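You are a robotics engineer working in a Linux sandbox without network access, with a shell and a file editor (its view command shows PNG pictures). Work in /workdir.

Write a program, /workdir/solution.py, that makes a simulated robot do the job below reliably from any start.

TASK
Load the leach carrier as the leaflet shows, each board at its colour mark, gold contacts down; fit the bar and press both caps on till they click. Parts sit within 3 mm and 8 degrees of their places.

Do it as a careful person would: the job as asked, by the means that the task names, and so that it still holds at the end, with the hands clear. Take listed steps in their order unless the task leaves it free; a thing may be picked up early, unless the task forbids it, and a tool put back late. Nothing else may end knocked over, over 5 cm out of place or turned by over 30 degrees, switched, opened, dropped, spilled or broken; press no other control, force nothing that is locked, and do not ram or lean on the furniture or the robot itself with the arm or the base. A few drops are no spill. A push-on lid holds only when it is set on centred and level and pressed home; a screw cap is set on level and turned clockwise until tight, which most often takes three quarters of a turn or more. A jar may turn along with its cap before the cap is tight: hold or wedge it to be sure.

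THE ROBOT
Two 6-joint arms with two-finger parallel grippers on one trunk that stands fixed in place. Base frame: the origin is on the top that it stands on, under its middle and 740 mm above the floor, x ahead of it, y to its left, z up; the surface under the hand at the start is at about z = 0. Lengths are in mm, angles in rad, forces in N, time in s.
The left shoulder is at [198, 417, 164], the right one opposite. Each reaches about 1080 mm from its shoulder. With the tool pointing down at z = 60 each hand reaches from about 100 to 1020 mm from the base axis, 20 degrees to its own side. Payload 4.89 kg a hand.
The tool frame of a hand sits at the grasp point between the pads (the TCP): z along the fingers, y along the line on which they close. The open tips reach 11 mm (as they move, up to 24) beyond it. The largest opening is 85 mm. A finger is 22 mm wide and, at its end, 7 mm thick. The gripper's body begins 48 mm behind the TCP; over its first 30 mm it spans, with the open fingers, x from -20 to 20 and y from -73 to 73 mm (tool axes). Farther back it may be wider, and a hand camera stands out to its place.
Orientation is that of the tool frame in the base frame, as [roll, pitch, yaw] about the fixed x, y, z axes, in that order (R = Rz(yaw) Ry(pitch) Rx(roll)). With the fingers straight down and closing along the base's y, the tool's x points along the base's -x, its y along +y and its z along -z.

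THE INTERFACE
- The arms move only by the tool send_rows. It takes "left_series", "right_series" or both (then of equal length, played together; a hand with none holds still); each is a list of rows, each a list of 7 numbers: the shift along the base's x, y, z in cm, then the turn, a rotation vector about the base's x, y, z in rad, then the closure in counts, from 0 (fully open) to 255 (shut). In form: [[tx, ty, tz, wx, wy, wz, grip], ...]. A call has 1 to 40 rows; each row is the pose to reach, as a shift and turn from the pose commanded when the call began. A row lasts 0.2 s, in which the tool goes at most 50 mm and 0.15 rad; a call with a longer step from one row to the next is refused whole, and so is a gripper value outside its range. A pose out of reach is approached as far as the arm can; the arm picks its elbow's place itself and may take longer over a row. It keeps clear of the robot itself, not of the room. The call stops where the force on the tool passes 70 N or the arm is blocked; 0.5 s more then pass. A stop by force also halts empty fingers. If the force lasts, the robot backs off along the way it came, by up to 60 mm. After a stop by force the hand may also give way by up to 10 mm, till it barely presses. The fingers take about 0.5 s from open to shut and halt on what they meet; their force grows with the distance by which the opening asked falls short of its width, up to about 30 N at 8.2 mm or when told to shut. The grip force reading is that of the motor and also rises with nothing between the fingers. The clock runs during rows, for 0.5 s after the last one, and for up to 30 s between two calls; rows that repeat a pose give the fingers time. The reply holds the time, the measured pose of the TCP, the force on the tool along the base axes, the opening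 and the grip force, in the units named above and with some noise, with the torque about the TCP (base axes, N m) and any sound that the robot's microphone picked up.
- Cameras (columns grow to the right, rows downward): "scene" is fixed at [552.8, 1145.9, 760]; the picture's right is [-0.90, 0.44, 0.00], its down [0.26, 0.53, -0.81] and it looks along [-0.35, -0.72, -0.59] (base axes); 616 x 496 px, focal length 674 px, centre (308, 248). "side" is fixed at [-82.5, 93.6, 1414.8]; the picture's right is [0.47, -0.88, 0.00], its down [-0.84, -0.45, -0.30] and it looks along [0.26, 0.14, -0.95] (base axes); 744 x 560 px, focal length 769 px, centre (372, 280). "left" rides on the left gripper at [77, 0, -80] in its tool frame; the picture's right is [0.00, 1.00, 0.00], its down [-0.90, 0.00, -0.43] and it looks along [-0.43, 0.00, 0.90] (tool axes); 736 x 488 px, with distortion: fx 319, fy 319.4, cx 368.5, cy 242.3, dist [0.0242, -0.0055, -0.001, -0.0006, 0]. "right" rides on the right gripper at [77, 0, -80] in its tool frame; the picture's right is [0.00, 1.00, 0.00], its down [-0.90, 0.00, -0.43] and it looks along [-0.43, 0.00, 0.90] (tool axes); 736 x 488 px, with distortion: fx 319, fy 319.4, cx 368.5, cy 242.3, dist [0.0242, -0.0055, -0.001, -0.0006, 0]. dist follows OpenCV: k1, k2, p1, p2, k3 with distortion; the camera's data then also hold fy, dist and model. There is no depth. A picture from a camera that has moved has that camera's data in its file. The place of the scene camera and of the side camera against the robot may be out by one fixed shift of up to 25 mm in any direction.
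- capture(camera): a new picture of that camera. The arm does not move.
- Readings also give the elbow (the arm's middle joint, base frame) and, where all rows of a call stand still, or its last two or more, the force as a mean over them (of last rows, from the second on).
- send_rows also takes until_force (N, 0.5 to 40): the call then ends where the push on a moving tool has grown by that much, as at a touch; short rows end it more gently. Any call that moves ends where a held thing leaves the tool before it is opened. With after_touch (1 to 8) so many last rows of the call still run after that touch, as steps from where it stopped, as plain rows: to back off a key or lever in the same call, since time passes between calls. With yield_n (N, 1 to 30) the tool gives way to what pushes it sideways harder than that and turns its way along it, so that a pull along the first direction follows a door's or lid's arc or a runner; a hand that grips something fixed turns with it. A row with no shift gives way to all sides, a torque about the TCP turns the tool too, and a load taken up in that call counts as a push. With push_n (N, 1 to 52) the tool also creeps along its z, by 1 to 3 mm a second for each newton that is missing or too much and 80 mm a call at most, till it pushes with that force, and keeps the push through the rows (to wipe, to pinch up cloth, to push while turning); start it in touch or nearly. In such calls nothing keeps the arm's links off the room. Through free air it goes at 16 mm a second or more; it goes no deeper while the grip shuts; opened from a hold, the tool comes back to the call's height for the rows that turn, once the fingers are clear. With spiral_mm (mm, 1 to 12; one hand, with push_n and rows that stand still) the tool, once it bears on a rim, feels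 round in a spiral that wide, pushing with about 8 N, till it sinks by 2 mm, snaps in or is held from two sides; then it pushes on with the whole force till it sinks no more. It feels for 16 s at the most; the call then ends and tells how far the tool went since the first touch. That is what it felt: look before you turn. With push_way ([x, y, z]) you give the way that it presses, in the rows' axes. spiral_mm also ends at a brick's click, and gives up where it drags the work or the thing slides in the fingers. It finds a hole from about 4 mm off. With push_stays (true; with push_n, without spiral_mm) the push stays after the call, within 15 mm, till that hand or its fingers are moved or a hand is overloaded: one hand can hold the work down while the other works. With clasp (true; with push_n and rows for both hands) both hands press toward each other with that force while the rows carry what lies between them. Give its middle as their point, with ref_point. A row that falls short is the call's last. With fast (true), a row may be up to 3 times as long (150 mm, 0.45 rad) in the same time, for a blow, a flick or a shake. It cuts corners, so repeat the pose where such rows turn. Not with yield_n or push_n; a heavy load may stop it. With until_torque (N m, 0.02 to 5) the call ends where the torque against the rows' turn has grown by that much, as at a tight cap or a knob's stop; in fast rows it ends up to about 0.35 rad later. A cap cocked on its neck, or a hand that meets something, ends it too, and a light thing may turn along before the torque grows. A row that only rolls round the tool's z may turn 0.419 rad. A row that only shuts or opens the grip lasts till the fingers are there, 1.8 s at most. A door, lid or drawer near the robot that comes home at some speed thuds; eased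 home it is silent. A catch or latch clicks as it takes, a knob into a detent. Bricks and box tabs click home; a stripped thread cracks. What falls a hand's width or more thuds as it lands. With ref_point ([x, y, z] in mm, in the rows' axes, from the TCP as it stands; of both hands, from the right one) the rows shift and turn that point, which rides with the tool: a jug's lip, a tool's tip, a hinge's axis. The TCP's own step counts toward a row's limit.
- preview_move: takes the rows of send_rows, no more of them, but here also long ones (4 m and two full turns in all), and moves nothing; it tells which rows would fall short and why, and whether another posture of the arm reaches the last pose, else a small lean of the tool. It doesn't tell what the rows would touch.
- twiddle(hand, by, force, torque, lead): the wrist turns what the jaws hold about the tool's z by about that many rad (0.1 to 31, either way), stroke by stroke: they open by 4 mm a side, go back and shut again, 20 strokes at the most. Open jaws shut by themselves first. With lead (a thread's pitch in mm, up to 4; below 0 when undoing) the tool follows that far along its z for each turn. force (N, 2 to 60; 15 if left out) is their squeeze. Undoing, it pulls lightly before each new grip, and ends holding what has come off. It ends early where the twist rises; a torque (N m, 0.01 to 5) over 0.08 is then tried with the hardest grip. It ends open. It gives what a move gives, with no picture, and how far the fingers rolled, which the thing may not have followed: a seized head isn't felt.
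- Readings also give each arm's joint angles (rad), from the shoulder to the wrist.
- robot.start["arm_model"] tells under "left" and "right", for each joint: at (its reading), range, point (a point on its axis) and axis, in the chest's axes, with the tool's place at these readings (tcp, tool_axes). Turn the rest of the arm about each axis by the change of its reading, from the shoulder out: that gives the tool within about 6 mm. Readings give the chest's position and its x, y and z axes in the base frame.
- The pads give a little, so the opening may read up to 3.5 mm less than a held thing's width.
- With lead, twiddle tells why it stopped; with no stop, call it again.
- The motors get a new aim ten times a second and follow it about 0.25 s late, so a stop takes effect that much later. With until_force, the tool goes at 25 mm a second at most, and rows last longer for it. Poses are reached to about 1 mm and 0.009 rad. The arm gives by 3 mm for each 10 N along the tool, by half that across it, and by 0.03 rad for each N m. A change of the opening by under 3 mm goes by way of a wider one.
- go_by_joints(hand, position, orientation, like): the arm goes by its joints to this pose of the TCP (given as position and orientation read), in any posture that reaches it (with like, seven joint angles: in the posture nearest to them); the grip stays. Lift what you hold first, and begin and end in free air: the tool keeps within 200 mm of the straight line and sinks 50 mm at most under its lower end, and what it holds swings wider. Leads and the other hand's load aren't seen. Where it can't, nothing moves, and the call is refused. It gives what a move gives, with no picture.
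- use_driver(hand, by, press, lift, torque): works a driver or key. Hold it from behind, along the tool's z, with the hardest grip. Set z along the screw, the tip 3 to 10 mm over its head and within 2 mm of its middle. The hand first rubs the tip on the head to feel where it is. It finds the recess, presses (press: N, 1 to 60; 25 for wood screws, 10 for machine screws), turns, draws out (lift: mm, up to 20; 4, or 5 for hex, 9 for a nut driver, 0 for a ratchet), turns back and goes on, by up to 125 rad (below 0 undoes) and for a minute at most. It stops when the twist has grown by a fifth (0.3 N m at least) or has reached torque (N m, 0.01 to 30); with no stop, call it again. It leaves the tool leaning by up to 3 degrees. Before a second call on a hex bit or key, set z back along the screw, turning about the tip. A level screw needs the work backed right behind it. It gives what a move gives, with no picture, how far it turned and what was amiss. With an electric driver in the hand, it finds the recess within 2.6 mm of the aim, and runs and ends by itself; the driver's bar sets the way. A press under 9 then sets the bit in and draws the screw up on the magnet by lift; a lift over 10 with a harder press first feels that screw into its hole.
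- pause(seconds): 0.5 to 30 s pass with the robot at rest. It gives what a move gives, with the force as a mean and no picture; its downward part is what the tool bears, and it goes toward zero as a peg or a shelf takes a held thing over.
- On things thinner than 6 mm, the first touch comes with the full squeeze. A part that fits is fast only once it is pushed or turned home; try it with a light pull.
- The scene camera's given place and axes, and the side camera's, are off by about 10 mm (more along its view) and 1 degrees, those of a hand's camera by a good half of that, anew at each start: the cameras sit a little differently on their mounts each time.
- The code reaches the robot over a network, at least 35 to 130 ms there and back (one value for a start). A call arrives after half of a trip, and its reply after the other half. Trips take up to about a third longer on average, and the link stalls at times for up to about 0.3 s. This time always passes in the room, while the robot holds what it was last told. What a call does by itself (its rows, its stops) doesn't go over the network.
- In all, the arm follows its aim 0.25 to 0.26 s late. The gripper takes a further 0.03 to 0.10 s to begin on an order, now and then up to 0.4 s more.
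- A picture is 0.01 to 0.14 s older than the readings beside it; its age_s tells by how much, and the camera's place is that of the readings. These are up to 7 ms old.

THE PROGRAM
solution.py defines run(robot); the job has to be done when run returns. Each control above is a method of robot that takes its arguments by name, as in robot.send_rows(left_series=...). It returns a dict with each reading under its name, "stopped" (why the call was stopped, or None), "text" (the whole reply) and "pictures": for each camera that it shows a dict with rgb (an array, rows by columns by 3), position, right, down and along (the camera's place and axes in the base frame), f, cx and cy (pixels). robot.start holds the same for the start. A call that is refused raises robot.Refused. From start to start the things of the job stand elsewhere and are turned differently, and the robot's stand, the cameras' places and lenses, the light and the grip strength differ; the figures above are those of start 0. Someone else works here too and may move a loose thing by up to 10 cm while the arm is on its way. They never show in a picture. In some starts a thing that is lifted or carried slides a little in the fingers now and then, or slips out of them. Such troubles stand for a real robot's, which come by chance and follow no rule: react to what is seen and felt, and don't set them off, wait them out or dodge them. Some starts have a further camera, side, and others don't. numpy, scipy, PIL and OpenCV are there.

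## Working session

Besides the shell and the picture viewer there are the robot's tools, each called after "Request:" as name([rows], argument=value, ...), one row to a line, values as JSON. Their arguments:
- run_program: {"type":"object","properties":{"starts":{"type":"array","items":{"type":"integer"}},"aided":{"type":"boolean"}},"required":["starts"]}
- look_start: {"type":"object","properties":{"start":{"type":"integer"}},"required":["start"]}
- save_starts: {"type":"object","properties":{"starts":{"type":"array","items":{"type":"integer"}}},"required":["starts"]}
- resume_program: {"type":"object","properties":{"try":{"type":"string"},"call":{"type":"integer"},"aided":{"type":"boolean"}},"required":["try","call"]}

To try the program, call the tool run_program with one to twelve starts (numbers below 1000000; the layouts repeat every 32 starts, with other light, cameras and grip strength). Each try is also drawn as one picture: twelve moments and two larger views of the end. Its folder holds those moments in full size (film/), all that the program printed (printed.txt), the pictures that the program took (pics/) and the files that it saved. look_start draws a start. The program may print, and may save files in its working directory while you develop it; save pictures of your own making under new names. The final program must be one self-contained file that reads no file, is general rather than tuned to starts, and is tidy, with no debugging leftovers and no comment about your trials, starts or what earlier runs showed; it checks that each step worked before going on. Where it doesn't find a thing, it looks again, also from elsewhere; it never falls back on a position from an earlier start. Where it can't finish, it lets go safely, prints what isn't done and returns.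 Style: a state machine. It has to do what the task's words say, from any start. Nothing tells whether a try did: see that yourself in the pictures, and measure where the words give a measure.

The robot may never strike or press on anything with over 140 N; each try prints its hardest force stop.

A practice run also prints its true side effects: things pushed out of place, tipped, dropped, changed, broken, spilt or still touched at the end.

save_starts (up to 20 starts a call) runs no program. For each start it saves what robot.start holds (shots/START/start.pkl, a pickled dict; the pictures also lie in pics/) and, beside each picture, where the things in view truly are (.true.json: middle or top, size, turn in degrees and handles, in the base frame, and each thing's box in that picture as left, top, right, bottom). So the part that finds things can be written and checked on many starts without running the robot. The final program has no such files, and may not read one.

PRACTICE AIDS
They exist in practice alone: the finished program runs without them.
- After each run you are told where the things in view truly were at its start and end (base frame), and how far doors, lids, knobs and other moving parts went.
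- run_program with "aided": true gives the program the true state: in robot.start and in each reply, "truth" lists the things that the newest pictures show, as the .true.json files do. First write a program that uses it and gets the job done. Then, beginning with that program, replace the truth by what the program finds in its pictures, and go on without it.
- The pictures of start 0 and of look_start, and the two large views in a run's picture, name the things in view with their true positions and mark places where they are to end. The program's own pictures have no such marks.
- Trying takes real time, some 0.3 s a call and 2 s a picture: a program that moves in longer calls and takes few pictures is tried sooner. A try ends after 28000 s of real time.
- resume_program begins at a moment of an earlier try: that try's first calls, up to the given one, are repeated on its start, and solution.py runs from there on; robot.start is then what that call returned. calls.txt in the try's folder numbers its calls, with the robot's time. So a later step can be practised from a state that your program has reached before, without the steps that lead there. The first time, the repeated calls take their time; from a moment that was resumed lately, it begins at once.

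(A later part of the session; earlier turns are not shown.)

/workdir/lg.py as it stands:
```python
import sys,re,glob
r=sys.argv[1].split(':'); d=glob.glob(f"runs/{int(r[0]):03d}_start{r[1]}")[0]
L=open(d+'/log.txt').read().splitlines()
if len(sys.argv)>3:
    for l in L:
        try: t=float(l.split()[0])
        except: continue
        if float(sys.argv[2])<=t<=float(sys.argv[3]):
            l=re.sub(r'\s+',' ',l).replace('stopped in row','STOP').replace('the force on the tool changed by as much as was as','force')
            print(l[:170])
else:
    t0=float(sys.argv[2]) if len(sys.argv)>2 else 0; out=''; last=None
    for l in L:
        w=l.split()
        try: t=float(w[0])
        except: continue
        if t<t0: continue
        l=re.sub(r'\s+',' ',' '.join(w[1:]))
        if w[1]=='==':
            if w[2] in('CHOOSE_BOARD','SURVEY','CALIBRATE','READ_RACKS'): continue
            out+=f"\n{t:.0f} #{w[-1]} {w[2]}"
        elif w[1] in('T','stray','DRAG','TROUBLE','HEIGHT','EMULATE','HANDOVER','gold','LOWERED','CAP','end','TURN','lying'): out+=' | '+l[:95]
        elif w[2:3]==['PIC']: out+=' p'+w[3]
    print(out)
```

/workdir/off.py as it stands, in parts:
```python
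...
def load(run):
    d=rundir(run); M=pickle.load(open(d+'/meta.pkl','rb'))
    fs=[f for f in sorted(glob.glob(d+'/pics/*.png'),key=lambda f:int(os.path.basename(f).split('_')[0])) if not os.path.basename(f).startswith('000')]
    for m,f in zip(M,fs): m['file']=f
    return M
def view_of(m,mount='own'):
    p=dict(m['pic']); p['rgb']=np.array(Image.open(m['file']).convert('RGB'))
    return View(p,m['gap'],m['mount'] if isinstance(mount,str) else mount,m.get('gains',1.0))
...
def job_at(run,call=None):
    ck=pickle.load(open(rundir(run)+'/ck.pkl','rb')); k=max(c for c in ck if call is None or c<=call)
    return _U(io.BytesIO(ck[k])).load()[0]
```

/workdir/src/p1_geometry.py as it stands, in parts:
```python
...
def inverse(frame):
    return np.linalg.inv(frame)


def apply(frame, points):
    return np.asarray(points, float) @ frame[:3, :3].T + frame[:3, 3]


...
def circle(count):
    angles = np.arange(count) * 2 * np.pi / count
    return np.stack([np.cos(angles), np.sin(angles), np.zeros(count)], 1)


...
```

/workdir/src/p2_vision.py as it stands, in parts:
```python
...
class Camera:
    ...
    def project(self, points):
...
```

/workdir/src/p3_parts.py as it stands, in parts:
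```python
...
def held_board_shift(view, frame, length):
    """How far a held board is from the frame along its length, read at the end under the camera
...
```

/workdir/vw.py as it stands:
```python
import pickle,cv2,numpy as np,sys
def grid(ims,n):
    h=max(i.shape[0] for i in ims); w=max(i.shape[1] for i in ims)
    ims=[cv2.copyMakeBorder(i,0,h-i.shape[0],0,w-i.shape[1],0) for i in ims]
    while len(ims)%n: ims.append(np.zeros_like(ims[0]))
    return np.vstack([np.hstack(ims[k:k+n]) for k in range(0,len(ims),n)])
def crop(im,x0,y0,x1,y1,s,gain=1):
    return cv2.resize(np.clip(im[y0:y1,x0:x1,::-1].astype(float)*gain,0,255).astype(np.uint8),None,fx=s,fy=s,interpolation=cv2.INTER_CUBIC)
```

```bash
cd /workdir && cat show.py off.py && python3 show.py 33:20 27,31,35,61 && cat src/p3_parts.py | sed -n 1,215p
```

```text
exec(open('off.py').read())
M=load(sys.argv[1]); ks=[int(a) for a in sys.argv[2].split(',')]; sc=float(sys.argv[3]) if len(sys.argv)>3 else .55
ims=[cv2.putText(cv2.resize(cv2.imread(M[k]['file']),None,fx=sc,fy=sc,interpolation=cv2.INTER_AREA),str(k),(5,20),0,.7,(0,255,0),2) for k in ks]
cv2.imwrite('v/a.png',grid(ims,min(len(ks),int(1300/736/sc) or 1)))
import glob,pickle,json,time,sys,os,re
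from PIL import Image
def trace_log(*a): print('   ',*a)
for f in sorted(glob.glob('/workdir/src/p*.py')): exec(compile(open(f).read(),f,'exec'))
from vw import grid,crop
np.set_printoptions(precision=3,suppress=True,linewidth=170,legacy='1.25')
def rundir(run):
    run=str(run).split(":"); return glob.glob(f"/workdir/runs/{int(run[0]):03d}_start{run[1] if len(run)>1 else chr(42)}")[0]
def load(run):
    d=rundir(run); M=pickle.load(open(d+'/meta.pkl','rb'))
    fs=[f for f in sorted(glob.glob(d+'/pics/*.png'),key=lambda f:int(os.path.basename(f).split('_')[0])) if not os.path.basename(f).startswith('000')]
    for m,f in zip(M,fs): m['file']=f
    return M
def view_of(m,mount='own'):
    p=dict(m['pic']); p['rgb']=np.array(Image.open(m['file']).convert('RGB'))
    return View(p,m['gap'],m['mount'] if isinstance(mount,str) else mount,m.get('gains',1.0))
import io
class _U(pickle.Unpickler):
    def persistent_load(s,k): return {'robot':lambda:None,'cls':lambda:globals()[k[1]],'state':lambda:State[k[1]] if k[1] in State.__members__ else None,'pic':lambda:None}[k[0]]()
def job_at(run,call=None):
    ck=pickle.load(open(rundir(run)+'/ck.pkl','rb')); k=max(c for c in ck if call is None or c<=call)
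    return _U(io.BytesIO(ck[k])).load()[0]


# ---------------------------------------------------------------------------------------------
# Boards and racks

def chroma(rgb):
    return np.ptp(rgb, axis=-1)


def tints(rgb):
    """How strongly each value has each board colour; zero on the carrier, the racks and the bench."""
    red, green, blue = np.moveaxis(rgb, -1, 0)
    excess = {"yellow": np.minimum(red, 1.6 * green - 0.3 * red) - 2 * blue, "green": green - 1.2 * np.maximum(red, blue),
              "blue": blue - 1.25 * np.maximum(red, green), "red": red - 1.9 * np.maximum(green, blue)}
    return {colour: np.maximum(value, 0.0) for colour, value in excess.items()}


def trace_top_edge(view, frame, length, reach):
    """Finds a board's top edge near the frame: a tinted line, lighter than the face below it and
    lighter or more tinted than what lies behind it.

    Gives the share of the line that is plain to see (None if it is hidden) and the y at which it seems
    to pass either end.
    """
    places, ys = np.linspace(-0.9, 0.9, 24), np.arange(-reach - 5, reach + 5, 0.2)
    points = apply(frame, lattice(places * length / 2, ys, [0.0])).reshape(len(places), len(ys), 3)
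    rgb, seen = view.sample(points), view.shows(points)
    level = np.where(seen, rgb.max(2), np.nan)
    side = 1 if apply(inverse(frame), view.eye)[1] < 0 else -1
    rise, fall = (np.nan_to_num(level - np.roll(level, s * 7, 1)) for s in (side, -side))
    plain = (rise > 6 + 0.12 * level) & (chroma(rgb) > 3 + 0.1 * level)
    plain &= (fall > 0.25 * level) | (chroma(rgb) - np.roll(chroma(rgb), -side * 8, 1) > 9)
    merit = np.where(plain, np.sqrt(np.maximum(rise + 0.5 * np.maximum(fall, 0), 0)), 0)
    middles, slopes = np.meshgrid(np.arange(-reach, reach + 0.1, 0.2), np.arange(-0.6 * reach, 0.6 * reach + 0.1, 0.2))
    lines = middles.reshape(-1, 1) + slopes.reshape(-1, 1) * places
    rows, columns = np.arange(len(places)), np.clip(np.round((lines - ys[0]) / 0.2).astype(int), 0, len(ys) - 1)
    best = np.argmax(merit[rows, columns].sum(1) - 0.5 * np.abs(slopes.ravel()))
    visible = seen[rows, columns[best]]
    share = plain[rows, columns[best]][visible].mean() if visible.sum() >= 6 else None
    return share, middles.flat[best] + slopes.flat[best] * np.array([-1.0, 1.0])


def shows_board(view, berth, reach=3.0):
    """Whether a board's top edge runs along the berth; None if the view can't tell."""
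    share, _ = trace_top_edge(view, berth.frame, berth.length, reach)
    return None if share is None else share > 0.6


def standing_board(view, board):
    """The exact frame of a standing board, from its top edge and the end under the camera; or None."""
    share, ends = trace_top_edge(view, board.frame, board.length, 5.0)
    trace_log("top edge", share, np.round(ends, 1))  #DBG
    if share is None or share < 0.45:
        return None
    frame = board.frame @ pose(y=ends.mean(), yaw=(ends[1] - ends[0]) / board.length)
    side = np.sign(apply(inverse(frame), view.eye)[0])
    xs = np.arange(-18.0, 14.0, 0.25)
    points = apply(frame, lattice(side * (board.length / 2 + xs), [-0.4, 0.0, 0.4], [0.0])).reshape(len(xs), 3, 3)
    rgb = view.sample(points)
    level = np.convolve((chroma(rgb) * rgb.max(2)).max(1), np.ones(5) / 5, "same")
    end = xs[np.argmax((level < 0.3 * np.median(level[:20])) & (xs > xs[20]))]
    trace_log("top end", end)  #DBG
    return frame @ pose(x=side * end) if view.shows(points, 2.0).all() and abs(end) < 12 else frame


def rack_matches(view, rack):
    """Whether boards stand in the slots where they should, and in none beside them."""
    for x in Tray(rack.frame, rack.slots + 2).slot_xs:
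        expected = [berth for berth in rack.berths if berth.filled and berth.x == x]
        shares = [trace_top_edge(view, b.frame, b.length, 3.0)[0] for b in expected or [Berth(rack, x, 0.0, "green")]]
        shares = [share for share in shares if share is not None]
        if shares and (max(shares) < 0.25 if expected else max(shares) > 0.8):
            trace_log("mismatch", x, shares)  #DBG
            return False
    return True


def spot_racks(view, carrier):
    """Rough middles of the dark, colourful boxes on the bench."""
    top = TopView(view, TRAY_TOP + 8, step=3.0)
    top.valid &= ~carrier.covers(top.points, 5.0)
    colourful = (sum(tints(top.rgb).values()) > 4) & top.valid
    allowed = cv2.blur(colourful.astype(np.float32), (30, 30)) > 0.03
    middles = []
    for _ in range(3):
        score, frame = top.best_box(top.darkness(), (2.7 * RACK_PITCH, TRAY_HALF_WIDTH), allowed)
        trace_log("rack?", round(score, 2), np.round(frame[:2, 3]))  #DBG
        if score > 0.6:
            middles.append(frame[:3, 3])
        allowed &= ~Tray(frame, 6).covers(top.points, 45.0)
    return middles


def spot_boards(view, rack, point, radius, others=()):
    """The frame within radius of the point at which the rack's boards match the light lines best."""
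    half = 105
    top = TopView(view, BOARD_TOP, around(point, radius + half), 1.0)
    for tray in others:
        top.valid &= ~tray.covers(top.points)
    level = top.rgb.max(2)
    thin = cv2.morphologyEx(level, cv2.MORPH_TOPHAT, np.ones((4, 4), np.uint8))
    lines = (np.clip((thin - 6) / 25, 0, 1) * (chroma(top.rgb) > 3 + 0.08 * level) * top.valid).astype(np.float32)

    def attempt(yaw):
        pattern = np.zeros((2 * half, 2 * half), np.uint8)
        for berth in (b for b in rack.berths if b.filled):
            ends = apply(pose(half, half, 0, yaw), [(berth.x, berth.y + s * berth.length / 2, 0) for s in (-1, 1)])
            cv2.line(pattern, *(tuple(int(round(16 * v)) for v in end[1::-1]) for end in ends), 255, 1, cv2.LINE_AA, 4)
        pattern = (pattern / max(pattern.sum(), 1)).astype(np.float32)
        pattern = 4 * cv2.GaussianBlur(pattern, (0, 0), 1.0) - 4 * cv2.GaussianBlur(pattern, (0, 0), 6.0)
        _, score, _, (column, row) = cv2.minMaxLoc(cv2.matchTemplate(lines, pattern, cv2.TM_CCORR))
        return score, yaw, pose(*top.points[row + half, column + half, :2], 0.0, yaw)

    rough = max((attempt(heading(rack.frame) + turn) for turn in np.radians(np.arange(-90, 90, 2.0))), key=lambda r: r[0])
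    score, _, frame = max((attempt(rough[1] + turn) for turn in np.radians([-1, -0.5, 0, 0.5, 1])), key=lambda r: r[0])
    trace_log("lines", round(score, 2), np.round(frame[:2, 3], 1), round(np.degrees(heading(frame)), 1))  #DBG
    return frame if score > 0.25 else None


def full_rack(frame, slots):
    rack = Tray(frame, slots)
    rack.berths = [Berth(rack, x, 0.0, "green", filled=True) for x in rack.slot_xs]
    return rack


def identify_rack(view, middle):
    """The rack near this point, seen from above, with as many slots as it shows boards; or None."""
    frame = spot_boards(view, full_rack(np.eye(4), 5), middle, 40)
    if frame is None:
        return None
    longer = full_rack(frame, 9)
    xs = [berth.x for berth in longer.berths if shows_board(view, berth)]
    trace_log("rack slots", xs, [round(trace_top_edge(view, b.frame, 133, 3)[0] or -1, 2) for b in longer.berths])  #DBG
    if len(xs) < 3:
        return None
    return full_rack(frame @ pose(x=(xs[0] + xs[-1]) / 2), round((xs[-1] - xs[0]) / RACK_PITCH) + 1)


def read_face(view, frame, length):
    """A standing board's colour and whether black chips break it up on the side in view; or None."""
    xs, zs = np.arange(-length / 2 + 3, length / 2 - 3), np.arange(-16.0, -4.0)
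    points = apply(frame, lattice(xs, [0.0], zs)).reshape(len(xs), len(zs), 3)
    points = points[view.shows(points).all(1)]
    if len(points) < 0.4 * len(xs):
        return None
    rgb = view.sample(points)
    values = tints(rgb)
    colour = max(values, key=lambda c: values[c].mean())
    along = (chroma(rgb) / (rgb.max(2) + 8))[:, 2:9].mean(1)
    evenness = np.percentile(along, 25) / max(np.percentile(along, 90), 1e-3)
    trace_log("face", {c[0]: round(float(v.mean()), 1) for c, v in values.items()}, round(evenness, 2))  #DBG
    if values[colour].mean() < 0.6 * sum(v.mean() for v in values.values()) + 0.3:
        return None
    return colour, evenness < 0.62


def read_rack(view, rack):
    """The berths of a full rack that is seen from one end, or None if some board is not plain to see."""
    eye = apply(inverse(rack.frame), view.eye)
    berths = []
    for slot in rack.berths:
        face = read_face(view, slot.frame, slot.length)
        if face is None:
            return None
        colour, chips_in_view = face
        for berth in berths_of(rack, slot.x, colour):
            berth.chips, berth.filled = (1 if (eye[0] > slot.x) == chips_in_view else -1), True
            berths.append(berth)
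    return berths


def held_board_shift(view, frame, length):
    """How far a held board is from the frame along its length, read at the end under the camera
    against a plain ground; or None."""
    eye = apply(inverse(frame), view.eye)
    side = np.sign(eye[0])
    z = -BOARD_HEIGHT if abs(eye[0]) > length / 2 else 0.0
    xs, ys = length / 2 + np.arange(-24.0, 24.0, 0.1), np.arange(-5.0, 5.1, 0.2)
    points = apply(frame, lattice(side * xs, ys, [z])).reshape(len(xs), len(ys), 3)
    seen = view.shows(points, 3.0).all(1)
    if seen.sum() < 100:
        return None
    xs, rgb = xs[seen], view.sample(points[seen]) + 12
    changes = [rgb[:, 18:-18] / flank - 1 for flank in (rgb[:, :-36], rgb[:, 36:])]
    left, right = (np.dstack([2 * np.diff(change, axis=2), change[..., 2]]) for change in changes)
    ridge = np.linalg.norm(np.where(left * right > 0, np.minimum(np.abs(left), np.abs(right)), 0), axis=2)
    profile = np.convolve(ridge.max(1), np.ones(5) / 5, "same")
    ends = [k for k in range(25, len(xs) - 40) if profile[k] > 0.16 and profile[k + 1:k + 40].max() <= 0.16
            and np.median(profile[k - 25:k]) > 0.2]
    if not ends:
        return None
    half = 0.5 * np.median(profile[ends[0] - 20:ends[0] - 5])
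    last = ends[0] - 20 + np.flatnonzero(profile[ends[0] - 20:ends[0] + 8] > half)[-1]
    trace_log("profile", " ".join("%2d" % (100 * p) for p in profile[max(last - 48, 0):last + 40:4]))  #DBG
    return side * (xs[last] - length / 2)


# ---------------------------------------------------------------------------------------------
# A board that has fallen

class Silhouette:
    """How much each place of a view looks like a stray board, redrawn on one level: above 0 for its
    colour and below 0 for others. floor holds the height at which each ray meets something known."""
    LEVEL = 20.0

    def __init__(self, view, colour, trays, area):
        top = TopView(view, self.LEVEL, area, 1.0)
        self.eye, self.origin, self.size = view.eye, top.points[0, 0, :2], np.array(top.valid.shape)
        self.floor, alike = np.zeros(top.valid.shape, np.float32), np.zeros(top.valid.shape, np.uint8)
        least_saturation = np.full(top.valid.shape, 0.27, np.float32)
        berths = [berth for tray in trays for berth in tray.berths if berth.filled]
        for tray in trays:
            self._paint(self.floor, tray.frame, (tray.half_length, TRAY_HALF_WIDTH), (0.0, TRAY_TOP), TRAY_TOP)
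            if tray.is_carrier:
                side = np.sign(apply(inverse(tray.frame), view.eye)[1])
```

View /workdir/v/a.png

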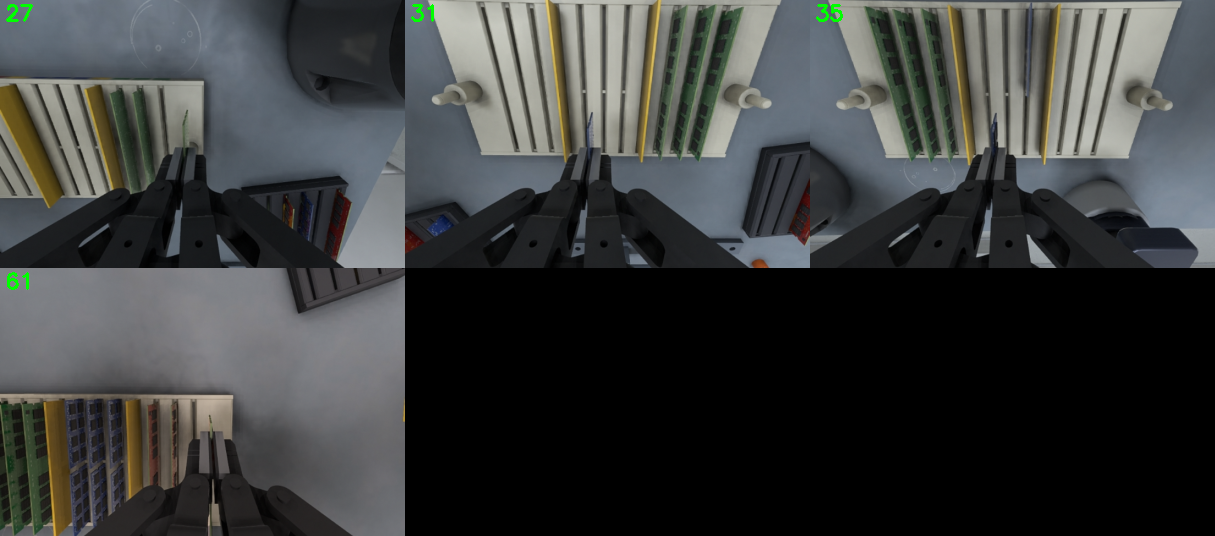

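```bash
cd /workdir && cat src/p2_vision.py
```

```text
# ---------------------------------------------------------------------------------------------
# Cameras and edge fitting

class Camera:
    """A hand camera at one place. mount is its measured error against the nominal mounting."""

    def __init__(self, lens, tool, gap, mount=None):
        self.lens, self.tool, self.gap = lens, tool, gap
        self.margin = 10.0 if mount is None else 3.0
        self.remount(np.zeros(6) if mount is None else mount)

    def remount(self, mount):
        self.frame = self.tool @ CAMERA_ON_TOOL @ twist(mount)
        self.eye = self.frame[:3, 3]

    def project(self, points):
        local = (np.asarray(points, float) - self.eye) @ self.frame[:3, :3]
        depth = np.maximum(local[..., 2], 1e-3)
        x, y = np.clip(local[..., 0] / depth, -2, 2), np.clip(local[..., 1] / depth, -2, 2)
        k1, k2, p1, p2, k3 = self.lens.get("dist", np.zeros(5))
        r2 = x * x + y * y
        gain = 1 + r2 * (k1 + r2 * (k2 + r2 * k3))
        x, y = x * gain + 2 * p1 * x * y + p2 * (r2 + 2 * x * x), y * gain + p1 * (r2 + 2 * y * y) + 2 * p2 * x * y
        return np.stack([self.lens["cx"] + self.lens["f"] * x,
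                         self.lens["cy"] + self.lens.get("fy", self.lens["f"]) * y], -1)

    def frames(self, points, border=6.0):
        """Which points fall within the picture."""
        pixels = self.project(points)
        size = np.array(self.lens["rgb"].shape[1::-1])
        return np.all((pixels > border) & (pixels < size - 1 - border), -1)

    def shows(self, points, border=6.0):
        """Which points fall within the picture and are not behind the gripper."""
        to_tool = inverse(self.tool)
        eye, local = apply(to_tool, self.eye), apply(to_tool, points)
        tip, half, m = tip_reach(self.gap), self.gap / 2, self.margin
        seen = self.frames(points, border)
        for x in (13.0, 0.0, -13.0):
            share = (eye[0] - x) / np.maximum(eye[0] - local[..., 0], 1e-3)
            y = np.abs(eye[1] + share * (local[..., 1] - eye[1]))
            z = eye[2] + share * (local[..., 2] - eye[2])
            finger = (z < tip + m) & (y > half - m) & (y < half + 14 + m)
            linkage = (z < tip - 34 + m) & (y < half + 55 + m) & (y > half - 25 - m)
            seen &= (share > 1) | ~(finger | linkage | (z < -44 + m))
        return seen


class View(Camera):
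    """A picture from a hand camera."""

    def __init__(self, picture, gap, mount=None, gains=1.0):
        nominal = np.eye(4)
        nominal[:3, :3] = Rotation.from_matrix(np.stack([picture[k] for k in ("right", "down", "along")], 1)).as_matrix()
        nominal[:3, 3] = picture["position"]
        super().__init__(picture, nominal @ inverse(CAMERA_ON_TOOL), gap, mount)
        self.rgb = np.asarray(picture["rgb"], np.float32) * gains
        self.grey = self.rgb[..., :2].mean(2)

    def sample(self, points, image=None):
        return read_pixels(self.rgb if image is None else image, self.project(points))


def read_pixels(image, pixels):
    """The image's values at an array of pixel places (n x 2 or n x m x 2)."""
    grid = pixels.astype(np.float32).reshape(pixels.shape[0], -1, 2)
    values = cv2.remap(image, grid, None, cv2.INTER_CUBIC, borderMode=cv2.BORDER_REPLICATE)
    return values.reshape(pixels.shape[:-1] + image.shape[2:])


def unit(vectors):
    return vectors / np.maximum(np.linalg.norm(vectors, axis=-1, keepdims=True), 1e-9)


def colour_masks(rgb, least_saturation=0.42):
    """For each colour of the job, which of these values have it."""
    hsv = cv2.cvtColor(np.clip(rgb, 0, 255).astype(np.float32).reshape(-1, 1, 3), cv2.COLOR_RGB2HSV)
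    hue, saturation, value = (hsv[..., k].reshape(rgb.shape[:-1]) for k in range(3))
    vivid = (saturation > least_saturation) & (saturation * value > np.minimum(14, 50 * least_saturation))
    return {"yellow": vivid & (hue > 34) & (hue < 62) & (saturation > 0.55),
            "green": vivid & (hue > 85) & (hue < 175),
            "blue": vivid & (hue > 210) & (hue < 265),
            "red": vivid & ((hue > 340) | (hue < 22)) & (saturation > 0.27),
            "orange": vivid & (hue > 6) & (hue < 32) & (saturation > 0.55)}


@dataclass
class Edges:
    """Points on a thing's level edges, with normals toward the brighter side and a kind each."""
    points: np.ndarray
    normals: np.ndarray
    kinds: np.ndarray

    @staticmethod
    def join(parts):
        """parts holds (points, normal or normals, kind)."""
        return Edges(np.concatenate([p for p, _, _ in parts]),
                     np.concatenate([np.broadcast_to(np.asarray(n, float), p.shape) for p, n, _ in parts]),
                     np.concatenate([np.full(len(p), kind) for p, _, kind in parts]))

    def __getitem__(self, chosen):
        return Edges(self.points[chosen], self.normals[chosen], self.kinds[chosen])


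class Trace:
    """Where a view shows the edges that lie within reach (mm) of their expected places."""

    def __init__(self, view, frame, edges, reach):
        self.view = view
        edges = edges[view.shows(apply(frame, edges.points))]
        self.expected = edges.kinds
        self.edges, self.pixels, self.across, self.scale = edges, np.zeros((0, 2)), np.zeros((0, 2)), np.zeros(0)
        if len(edges.kinds):
            self._search(frame, reach)

    def _search(self, frame, reach):
        view, edges = self.view, self.edges
        pixels = view.project(apply(frame, edges.points))
        along = unit(view.project(apply(frame, edges.points + np.cross(edges.normals, (0, 0, 1.0)))) - pixels)
        across = along[:, ::-1] * (-1, 1)
        scale = np.sum(across * (view.project(apply(frame, edges.points + edges.normals)) - pixels), 1)
        across, scale = across * np.sign(scale)[:, None], np.abs(scale)
        limit = np.clip(reach * scale, 2.0, 45.0)
        offsets = np.arange(-limit.max() - 1, limit.max() + 1.01, 0.25)
        lines = pixels[:, None] + offsets[None, :, None] * across[:, None]
        profile = np.mean([read_pixels(view.grey, lines + k * along[:, None]) for k in (-1.2, 0, 1.2)], 0)
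        slope, offsets = profile[:, 6:] - profile[:, :-6], offsets[3:-3]
        inner = np.where(np.abs(offsets[1:-1]) <= limit[:, None], slope[:, 1:-1], 0)
        peaks = (inner >= slope[:, :-2]) & (inner > slope[:, 2:]) & (inner > 0.3 * inner.max(1, keepdims=True))
        # A slot's mouth is the outermost of the steps that lead down into the slot.
        outermost = peaks.shape[1] - np.argmax(peaks[:, ::-1], 1)
        best = np.where(edges.kinds == "slot", outermost, np.argmax(inner * peaks, 1) + 1)
        rows = np.arange(len(best))
        a, b, c = slope[rows, best - 1], slope[rows, best], slope[rows, best + 1]
        offset = offsets[best] + 0.25 * np.clip((a - c) / np.minimum(2 * (a - 2 * b + c), -1e-6), -1, 1)
        found = peaks.any(1) & (b > 2.0 + 0.035 * np.abs(profile).max(1))
        self.edges, self.across, self.scale = edges[found], across[found], scale[found]
        self.pixels = (pixels + offset[:, None] * across)[found]

    def errors(self, frame):
        """How far (mm) each found edge lies from where this frame puts it."""
        return np.sum((self.view.project(apply(frame, self.edges.points)) - self.pixels) * self.across, 1) / self.scale

    def support(self, frame, kind, tolerance=0.8):
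        """The number of points of this kind that agree with the frame, and their share."""
        agree = np.abs(self.errors(frame)) < np.maximum(tolerance, 0.8 / self.scale)
        count = int(np.sum(agree & (self.edges.kinds == kind)))
        return count, count / max(np.sum(self.expected == kind), 1)


def slid(frame, step):
    """The frame moved within its own xy plane; the turn is given as mm at 100 mm."""
    return frame @ pose(step[0], step[1], 0.0, step[2] / 100)


def fit_flat(trace, frame, softness):
    """The frame, slid and turned to match the trace best."""
    def errors(step):
        return np.r_[trace.errors(slid(frame, step)), 0.02 * step]
    return slid(frame, least_squares(errors, np.zeros(3), loss="cauchy", f_scale=softness).x)


def fit_mount(traces, frame, mount, softness):
    """The flat frame and the camera's mounting error that match the traces best."""
    def errors(x):
        for trace in traces:
            trace.view.remount(x[3:] * scales)
        return np.concatenate([t.errors(slid(frame, x[:3])) for t in traces] + [0.02 * x[3:]])
    scales = np.array([0.002, 0.002, 0.002, 1.0, 1.0, 1.0])
    best = least_squares(errors, np.r_[np.zeros(3), mount / scales], loss="cauchy", f_scale=softness).x
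    errors(best)
    return slid(frame, best[:3]), best[3:] * scales


class TopView:
    """A view redrawn as seen from above on the level z: rows run along x and columns along y."""

    def __init__(self, view, z, area=WORK_AREA, step=2.0):
        xs, ys = np.arange(*area[0], step), np.arange(*area[1], step)
        self.step = step
        self.points = lattice(xs, ys, [z]).reshape(len(xs), len(ys), 3)
        self.valid = view.shows(self.points, 2.0)
        for spot, radius in ((ARM_BASE["left"], 85), (ARM_BASE["right"], 85), (MAST, 55)):
            self.valid &= ~self.near(spot, radius)
        pixels_per_step = step * view.lens["f"] / (view.eye[2] - z)
        smooth = cv2.GaussianBlur(view.rgb, (0, 0), max(0.4 * pixels_per_step, 0.3))
        self.rgb = np.clip(view.sample(self.points, smooth), 0, 255)

    def near(self, point, radius):
        return np.linalg.norm(self.points[..., :2] - point[:2], axis=-1) < radius

    def against_bench(self, level):
        """The logarithm of a level against that of the bench, which fills much of any view."""
        level = np.log(level + 10)
        return level - (np.median(level[self.valid]) if self.valid.any() else 0.0)

    def paleness(self):
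        return np.clip(self.against_bench(self.rgb[..., :2].mean(2)) / 0.3, 0, 1)

    def darkness(self):
        return np.clip(-self.against_bench(self.rgb.min(2)) / 0.9, 0, 1)

    def bareness(self):
        """Where the view shows nothing but the grey bench."""
        level = self.rgb.max(2)
        return self.valid & (np.abs(self.against_bench(level) + 0.1) < 0.45) & (np.ptp(self.rgb, axis=2) < 4 + 0.2 * level)

    def pick(self, layer, points):
        """The layer's values at these points, zero outside the view."""
        cells = (np.asarray(points)[:, 1::-1] - self.points[0, 0, 1::-1]) / self.step
        return cv2.remap(layer.astype(np.float32), cells[None].astype(np.float32), None, cv2.INTER_NEAREST)[0]

    def best_box(self, contrast, half_size, allowed):
        """The box around an allowed middle in which contrast stands out most on all sides: (score, frame)."""
        side = int(np.hypot(*self.valid.shape))
        length, width = (int(round(2 * h / self.step)) for h in half_size)
        rim = int(round(12 / self.step))
        layers = np.dstack([self.valid, contrast * self.valid, allowed]).astype(np.float32)

        def attempt(angle):
            warp = cv2.getRotationMatrix2D((self.valid.shape[1] / 2, self.valid.shape[0] / 2), np.degrees(angle), 1)
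            warp[:, 2] += (side - np.array(self.valid.shape[::-1])) / 2
            turned = cv2.warpAffine(layers, warp, (side, side))
            body = cv2.blur(turned[..., :2], (width, length))
            inside = body[..., 1] / np.maximum(body[..., 0], 1e-3)
            flanks = []
            for axis, size, span in ((0, (width, rim), length), (1, (rim, length), width)):
                strip = cv2.blur(turned[..., :2], size)
                level = np.where(strip[..., 0] > 0.15, strip[..., 1] / np.maximum(strip[..., 0], 1e-3), np.nan)
                for sign in (-1, 1):
                    flanks.append(np.nan_to_num(inside - np.roll(level, sign * (span + rim + 2) // 2, axis), nan=0.2))
            score = np.min(flanks, 0) + np.mean(flanks, 0)
            score[(body[..., 0] < 0.6) | (turned[..., 2] < 0.5)] = -9
            _, value, _, spot = cv2.minMaxLoc(score)
            column, row = cv2.invertAffineTransform(warp) @ (spot[0] - 0.5 * (1 - width % 2),
                                                             spot[1] - 0.5 * (1 - length % 2), 1)
            x, y = self.points[0, 0, :2] + self.step * np.array([row, column])
            return value, angle, pose(x, y, 0.0, -angle)

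        rough = max((attempt(a) for a in np.radians(np.arange(0, 180, 6))), key=lambda r: r[0])
        score, _, frame = max((attempt(rough[1] + a) for a in np.radians([-3, -1.5, 0, 1.5, 3])), key=lambda r: r[0])
        return score, frame


def around(point, radius):
    return (point[0] - radius, point[0] + radius), (point[1] - radius, point[1] + radius)


# ---------------------------------------------------------------------------------------------
# The carrier

def carrier_edges(carrier, frame, view, with_slots):
    """The edges of the carrier that the view can show if the carrier lies at this frame."""
    xs, ys = np.arange(-136.0, 137.0, 4.0), np.arange(-68.0, 69.0, 4.0)
    eye, parts = apply(inverse(frame), view.eye), []
    for s in (-1, 1):
        # The ends are bevelled: a steep view shows the bevel's foot, a flat one its top.
        steep = CARRIER_HALF_LENGTH - s * eye[0] < 0.6 * (eye[2] - TRAY_TOP)
        x, z = (CARRIER_HALF_LENGTH + 1.5, TRAY_TOP - 2.5) if steep else (CARRIER_HALF_LENGTH, TRAY_TOP)
        parts.append((lattice([s * x], ys, [z]), (-s, 0, 0), "end"))
        parts.append((lattice(xs, [s * TRAY_HALF_WIDTH], [TRAY_TOP]), (0, -s, 0), "rail"))
        if with_slots:
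            mouths = lattice(carrier.slot_xs + s * SLOT_HALF_MOUTH, np.linspace(-62, 62, 16), [TRAY_TOP])
            parts.append((mouths, (s, 0, 0), "slot"))
    edges = Edges.join(parts)
    return edges[carrier.in_sight(eye, edges.points)]


def carrier_is_confirmed(trace, frame):
    """Whether enough edges are in view and all kinds agree with the frame, which a shift by a slot would not."""
    counts = {}
    for kind, least in (("rail", 0.7), ("end", 0.45), ("slot", 0.55)):
        counts[kind], share = trace.support(frame, kind, 1.2 if kind == "end" else 0.8)
        if share < least and np.sum(trace.expected == kind) >= 10:
            return False
    return counts["rail"] >= 8 and (counts["slot"] >= 30 or counts["end"] >= 12)


def fit_carrier(view, carrier, guess, reach=6.0):
    """The carrier's exact frame near the guess, or None if the view doesn't show it there."""
    frame = guess
    for span, with_slots, softness in ((reach, False, 1.5), (reach / 2, False, 0.7), (2.5, True, 0.5), (1.5, True, 0.25)):
        trace = Trace(view, frame, carrier_edges(carrier, frame, view, with_slots), span)
        frame = fit_flat(trace, frame, softness)
    trace_log("fit", np.round(frame[:2, 3], 2), round(np.degrees(heading(frame)), 2), [(k, n, round(s, 2)) for k in ("rail", "end", "slot") for n, s in [trace.support(frame, k)]])  #DBG
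    near = distance(frame[:3, 3], guess[:3, 3]) < reach + 4
    return frame if near and carrier_is_confirmed(trace, frame) else None


def carrier_in_place(view, carrier, reach):
    """Whether the carrier's long sides are still within reach of where they were, as far as the view can tell."""
    trace = Trace(view, carrier.frame, carrier_edges(carrier, carrier.frame, view, False), reach)
    if np.sum(trace.expected == "rail") < 8:
        return True
    trace_log("in place", trace.support(fit_flat(trace, carrier.frame, 1.0), "rail", 1.0), np.sum(trace.expected == "rail"))  #DBG
    return trace.support(fit_flat(trace, carrier.frame, 1.0), "rail", 1.0)[1] > 0.5


def turned_like(frame, other):
    """The frame, turned by half a turn if that brings it nearer to the other."""
    return frame if frame[:3, 0] @ other[:3, 0] >= 0 else frame @ HALF_TURN


def spot_carrier(view, carrier, point, radius):
    """A rough frame for the carrier, its middle within radius of the point; or None."""
    top = TopView(view, TRAY_TOP, around(point, radius + 180), 3.0)
    score, frame = top.best_box(top.paleness(), (CARRIER_HALF_LENGTH, TRAY_HALF_WIDTH), top.near(point, radius))
    trace_log("spot", round(score, 2), np.round(frame[:2, 3], 1), round(np.degrees(heading(frame)), 1))  #DBG
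    return turned_like(frame, carrier.frame) if score > 0.4 else None


def mark_evidence(view, carrier):
    """Above zero if the marks on a side face show red toward the carrier's x, below zero if green."""
    eye = apply(inverse(carrier.frame), view.eye)
    if abs(eye[1]) < TRAY_HALF_WIDTH + 0.1 * eye[2]:
        return 0.0
    evidence = 0.0
    for x, colour in zip(carrier.slot_xs, SLOT_COLOURS):
        points = apply(carrier.frame, lattice(x + np.arange(-5.0, 6.0), [np.sign(eye[1]) * TRAY_HALF_WIDTH],
                                              np.arange(4.0, 14.0)))
        if colour in ("red", "green") and view.shows(points).all():
            masks = colour_masks(view.sample(points))
            evidence += np.sign(x) * (masks["red"].mean() - masks["green"].mean())
    return evidence


def calibrate(views, carrier):
    """The camera's mounting error and the carrier's frame from several views of it, or None."""
    def refine(group, frame, mount, stages):
        for span, with_slots, softness in stages:
            traces = [Trace(view, frame, carrier_edges(carrier, frame, view, with_slots), span) for view in group]
            frame, mount = fit_mount(traces, frame, mount, softness)
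        return [trace for trace in traces if carrier_is_confirmed(trace, frame)], frame, mount

    close = [(5, False, 1.0), (2.5, True, 0.5), (1.5, True, 0.3)]
    found = []
    for view in views:
        rough = spot_carrier(view, carrier, carrier.centre, 45)
        if rough is not None:
            found += refine([view], rough, np.zeros(6), [(15, False, 2.5)] + close)[0]
    if not found:
        return None
    frame, mount = carrier.frame, np.zeros(6)
    for softness in (20.0, 3.0, 0.5):
        frame, mount = fit_mount(found, frame, mount, softness)
    for view in views:
        view.remount(mount)
    confirmed, frame, mount = refine(views, frame, mount, [(8, False, 1.0)] + close)
    trace_log("calibrated", len(found), len(confirmed), np.round(mount, 4).tolist(), np.round(frame[:2, 3], 2), round(np.degrees(heading(frame)), 2), [round(np.median(np.abs(t.errors(frame))), 2) for t in confirmed])  #DBG
    return (mount, frame) if len(confirmed) >= 3 else None


def white_balance(views, carrier):
    """Gains for the three channels that give the bench round the carrier its usual grey."""
    ring = apply(carrier.frame, lattice(np.arange(-200.0, 201, 8), np.arange(-140.0, 141, 8), [0.0]))
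    ring = ring[~carrier.covers(ring, 15.0)]
    values = np.concatenate([view.sample(ring[view.shows(ring)]) for view in views])
    return (BENCH_GREY / np.median(values, 0)).astype(np.float32)
```

```bash
cd /workdir && grep -v ' mv \|preview\|face\|profile\|settled' runs/033_start20/log.txt | head -70 | cut -c1-190; python3 lg.py 33:20 762 786 | grep -v " mv "
```

```text
    0.0 == SURVEY after call 0
    8.5 #5 PIC 0 left ['views', 'overviews']
    8.5 spot 1.54 [180.8 124.4] -91.5
    8.5 == CALIBRATE after call 5
   14.9 #8 PIC 1 left ['views', 'calibrate']
   24.8 #12 PIC 2 left ['views', 'calibrate']
   29.3 #15 PIC 3 left ['views', 'calibrate']
   33.8 #18 PIC 4 left ['views', 'calibrate']
   33.8 spot 1.32 [167.3 122.9] -90.0
   33.8 spot 1.09 [167.  114.2] -91.5
   33.8 spot 1.12 [185.4 123.2] -85.5
   33.8 spot 0.98 [182.3 125.8] -91.5
   33.8 calibrated 4 4 [-0.0026, -0.0034, 0.002, -5.3112, -4.1748, 5.7451] [174.43 121.45] 88.2 [0.17, 0.12, 0.18, 0.16]
   43.4 #23 PIC 5 right ['views', 'calibrate']
   47.5 #26 PIC 6 right ['views', 'calibrate']
   57.3 #30 PIC 7 right ['views', 'calibrate']
   61.8 #33 PIC 8 right ['views', 'calibrate']
   61.8 spot 1.15 [189.8 111.9] -97.5
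   61.8 spot 1.37 [182.3 134.7] -91.5
   61.8 spot 1.14 [172.2 128.7] -84.0
   61.8 spot 1.34 [166.8 117.1] -91.5
   61.8 calibrated 4 4 [0.004, -0.0014, -0.0066, 12.4565, 10.0744, -3.0691] [174.29 120.84] 88.39 [0.13, 0.09, 0.18, 0.1]
   61.8 == READ_MARKS after call 33
   61.8 marks -5.7
   61.8 == READ_RACKS after call 33
   69.7 #38 PIC 9 left ['views', 'overviews']
   69.7 rack? 1.61 [ 414. -126.]
   69.7 rack? 1.13 [312. 386.]
   69.7 rack? 0.48 [ 614. -387.]
   76.4 #41 PIC 10 left ['views', '<genexpr>']
   76.4 lines 1.96 [ 420.  -129.6] -74.5
   76.4 rack slots [-44.0, -22.0, 0.0, 22.0, 44.0] [-1, -1, 1.0, 1.0, 1.0, 1.0, 1.0, -1, -1]
   82.9 #45 PIC 11 left ['views', 'add_rack']
   82.9 RACK [ 420.  -129.6    0. ] -74.5 [('b', 1, True), ('b', 1, True), ('g', 1, True), ('y', 1, True), ('r', 1, True), ('b', 1, True), ('b', 1, True)]
   87.2 #48 PIC 12 left ['views', '<genexpr>']
   87.2 lines 1.92 [314.2 379.7] -82.5
   87.2 rack slots [-66.0, -44.0, -22.0, 0.0, 22.0, 44.0] [-1, 1.0, 1.0, 0.96, 1.0, 1.0, 1.0, -1, -1]
   94.6 #52 PIC 13 left ['views', 'add_rack']
   94.6 RACK [312.8 390.6   0. ] -82.5 [('r', 1, True), ('g', 1, True), ('b', 1, True), ('b', 1, True), ('r', 1, True), ('y', -1, True), ('g', 1, True)]
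   94.6 == CHOOSE_BOARD after call 52
   94.6 PLAN left yellow [317. 358.] -> 40.0 0.0 cost 0.2 grasp [-0. -0.  8.] 0.0
   94.6 == PICK_BOARD after call 54
   98.6 #57 PIC 14 left ['pick_board', 'run']
   98.6 top edge 1.0 [-0.4 -0.4]
   98.6 top end -3.0
  107.0 == INSERT_BOARD after call 62
  114.0 #66 PIC 15 left ['insert_board', 'run']
  114.0 fit [174.76 121.6 ] -91.8 [('rail', 117, 1.0), ('end', 34, 0.69), ('slot', 309, 0.96)]
  114.0 end shift 1.2
  125.2 #75 PIC 16 left ['insert_board', 'run']
  125.2 in place (66, 1.0) 66
  126.5 == CHECK_BOARD after call 76
  132.0 HEIGHT True -0.25 0.8
  133.6 == CHOOSE_BOARD after call 80
  133.6 PLAN left yellow [ 420. -130.] -> -40.0 0.0 cost 0.2 grasp [0. 0. 8.] -0.0
  133.6 == PICK_BOARD after call 82
  140.8 #86 PIC 17 left ['pick_board', 'run']
  140.8 top edge 1.0 [0.8 0.4]
  140.8 top end 0.75
  148.2 == INSERT_BOARD after call 90
  151.4 #93 PIC 18 left ['insert_board', 'run']
  151.4 fit [174.23 121.36] -91.81 [('rail', 108, 1.0), ('end', 32, 0.84), ('slot', 250, 0.93)]
  151.4 end shift -0.8
  165.1 #104 PIC 19 left ['insert_board', 'run']
  165.1 in place (66, 1.0) 66
  166.4 == CHECK_BOARD after call 105
  172.0 HEIGHT True -0.33 -1.9
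  173.5 == CHOOSE_BOARD after call 109
  173.5 PLAN left green [308. 423.] -> -80.0 0.0 cost 0.3 grasp [-12.   0.   8.] -0.0
  173.5 == PICK_BOARD after call 111
 762.4 == INSERT_BOARD after call 532
 765.0 #535 PIC 61 left ['insert_board', 'run']
 765.0 fit [175.9 121.62] -91.99 [('rail', 59, 1.0), ('end', 7, 1.0), ('slot', 5, 0.83)]
 772.0 #539 PIC 62 left ['views', 'relocate']
 772.0 spot 0.72 [176.6 122.1] -91.5
 772.0 fit [175.15 121.19] -91.94 [('rail', 99, 1.0), ('end', 54, 1.0), ('slot', 28, 0.88)]
 772.0 == INSERT_BOARD after call 539
 779.2 #543 PIC 63 left ['insert_board', 'run']
 779.2 fit [175.77 121.67] -91.97 [('rail', 59, 1.0), ('end', 7, 1.0), ('slot', 6, 1.0)]
```

```bash
cd /workdir && cat > t14.py <<'E'
exec(open('off.py').read())
run=sys.argv[1]; M=load(run); ims=[]
for k in map(int,sys.argv[2].split(',')):
    m=M[k]; job=job_at(run,m['call']); v=view_of(m); fr=v.tool@job.held; L=job.transfer.target.length
    print(k,job.transfer.target.colour,'eye',apply(inverse(fr),v.eye).round(1),held_board_shift(v,fr,L))
    im=cv2.imread(m['file']); side=np.sign(apply(inverse(fr),v.eye)[0])
    c=v.project(apply(fr,[(side*L/2,0,0),(side*L/2,0,-30)])); x0,y0=int(c[:,0].mean()-30),int(c[:,1].min()-30)
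    S=6; im=cv2.resize(im[y0:y0+100,x0:x0+60],None,fx=S,fy=S,interpolation=cv2.INTER_CUBIC)
    for p in c: cv2.circle(im,(int((p[0]-x0+.5)*S),int((p[1]-y0+.5)*S)),3,(0,0,255),-1)
    ims.append(im)
cv2.imwrite('v/a.png',np.hstack(ims))
E
python3 t14.py 33:20 27,31,35,55; grep -n "top end\|end shift\|PLAN" runs/033_start20/log.txt | cut -c1-150 | sed -n 7,40p
```

```text
    profile 62 55 47 42 48 60 61 61 61 62 61 57 33  8  2  1  0  1  1  1  1  1
27 green eye [101.4 -12.5  96.3] -5.499999999999737
    profile 22 23 23 24 24 25 27 30 33 35 41 43 19  4  1  1  1  2  1  2  2  1
31 blue eye [ 70.9 -12.5  93.9] -4.199999999999719
    profile 24 24 24 23 24 23 22 22 26 32 39 38 18  5  2  1  2  4  4  5  6  6
35 blue eye [-69.5  12.5  95.4] 6.599999999999753
    profile 41 42 50 49 51 51 50 51 54 85 100 83 44  8  5  6  4  5  8 10 10  9
55 red eye [-46.2  12.5 106.2] 3.1999999999997044
152:  173.5 PLAN left green [308. 423.] -> -80.0 0.0 cost 0.3 grasp [-12.   0.   8.] -0.0
157:  176.5 top end -3.25
168:  186.4 end shift 0.7
208:  226.5 PLAN left green [320. 336.] -> -60.0 0.0 cost 0.1 grasp [0. 0. 8.] -0.0
213:  228.8 top end -3.0
224:  238.3 end shift -0.7
244:  259.4 PLAN right green [ 414. -108.] -> -100.0 0.0 cost 0.8 grasp [33. -0.  8.] -0.0
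249:  262.9 top end 2.25
260:  273.8 end shift -5.5
265:  275.8 end shift -5.5
304:  315.2 PLAN right blue [347. 406.] -> 20.0 35.9 cost 0.2 grasp [0. 0. 8.] -0.0
309:  318.0 top end -3.0
321:  329.3 end shift -4.2
326:  330.8 end shift -4.1
361:  365.8 PLAN right blue [276. 397.] -> -20.0 -35.9 cost 0.4 grasp [-0. -0.  8.] 0.0
367:  372.9 top end 7.0
379:  384.2 end shift 6.6
384:  385.9 end shift 6.7
422:  423.9 PLAN right blue [443. -78.] -> 0.0 35.9 cost 0.1 grasp [0. 0. 8.] -0.0
427:  429.7 top end 1.5
438:  439.5 end shift -4.5
443:  441.0 end shift -4.6
478:  476.4 PLAN right blue [ 466. -162.] -> -20.0 35.9 cost 0.1 grasp [0. 0. 8.] -0.0
483:  479.8 top end 0.5
494:  490.1 end shift -4.6
499:  492.4 end shift -4.6
538:  531.4 PLAN right blue [374. -97.] -> 0.0 -35.9 cost 0.1 grasp [0. 0. 8.] -0.0
543:  534.1 top end 2.75
554:  543.8 end shift -5.1
559:  545.3 end shift -5.1
598:  585.6 PLAN right blue [ 397. -182.] -> 20.0 -35.9 cost 1.1 grasp [0. 0. 8.] -0.0
603:  588.9 top end 2.0
615:  600.4 end shift -5.6
620:  602.0 end shift -5.6
```

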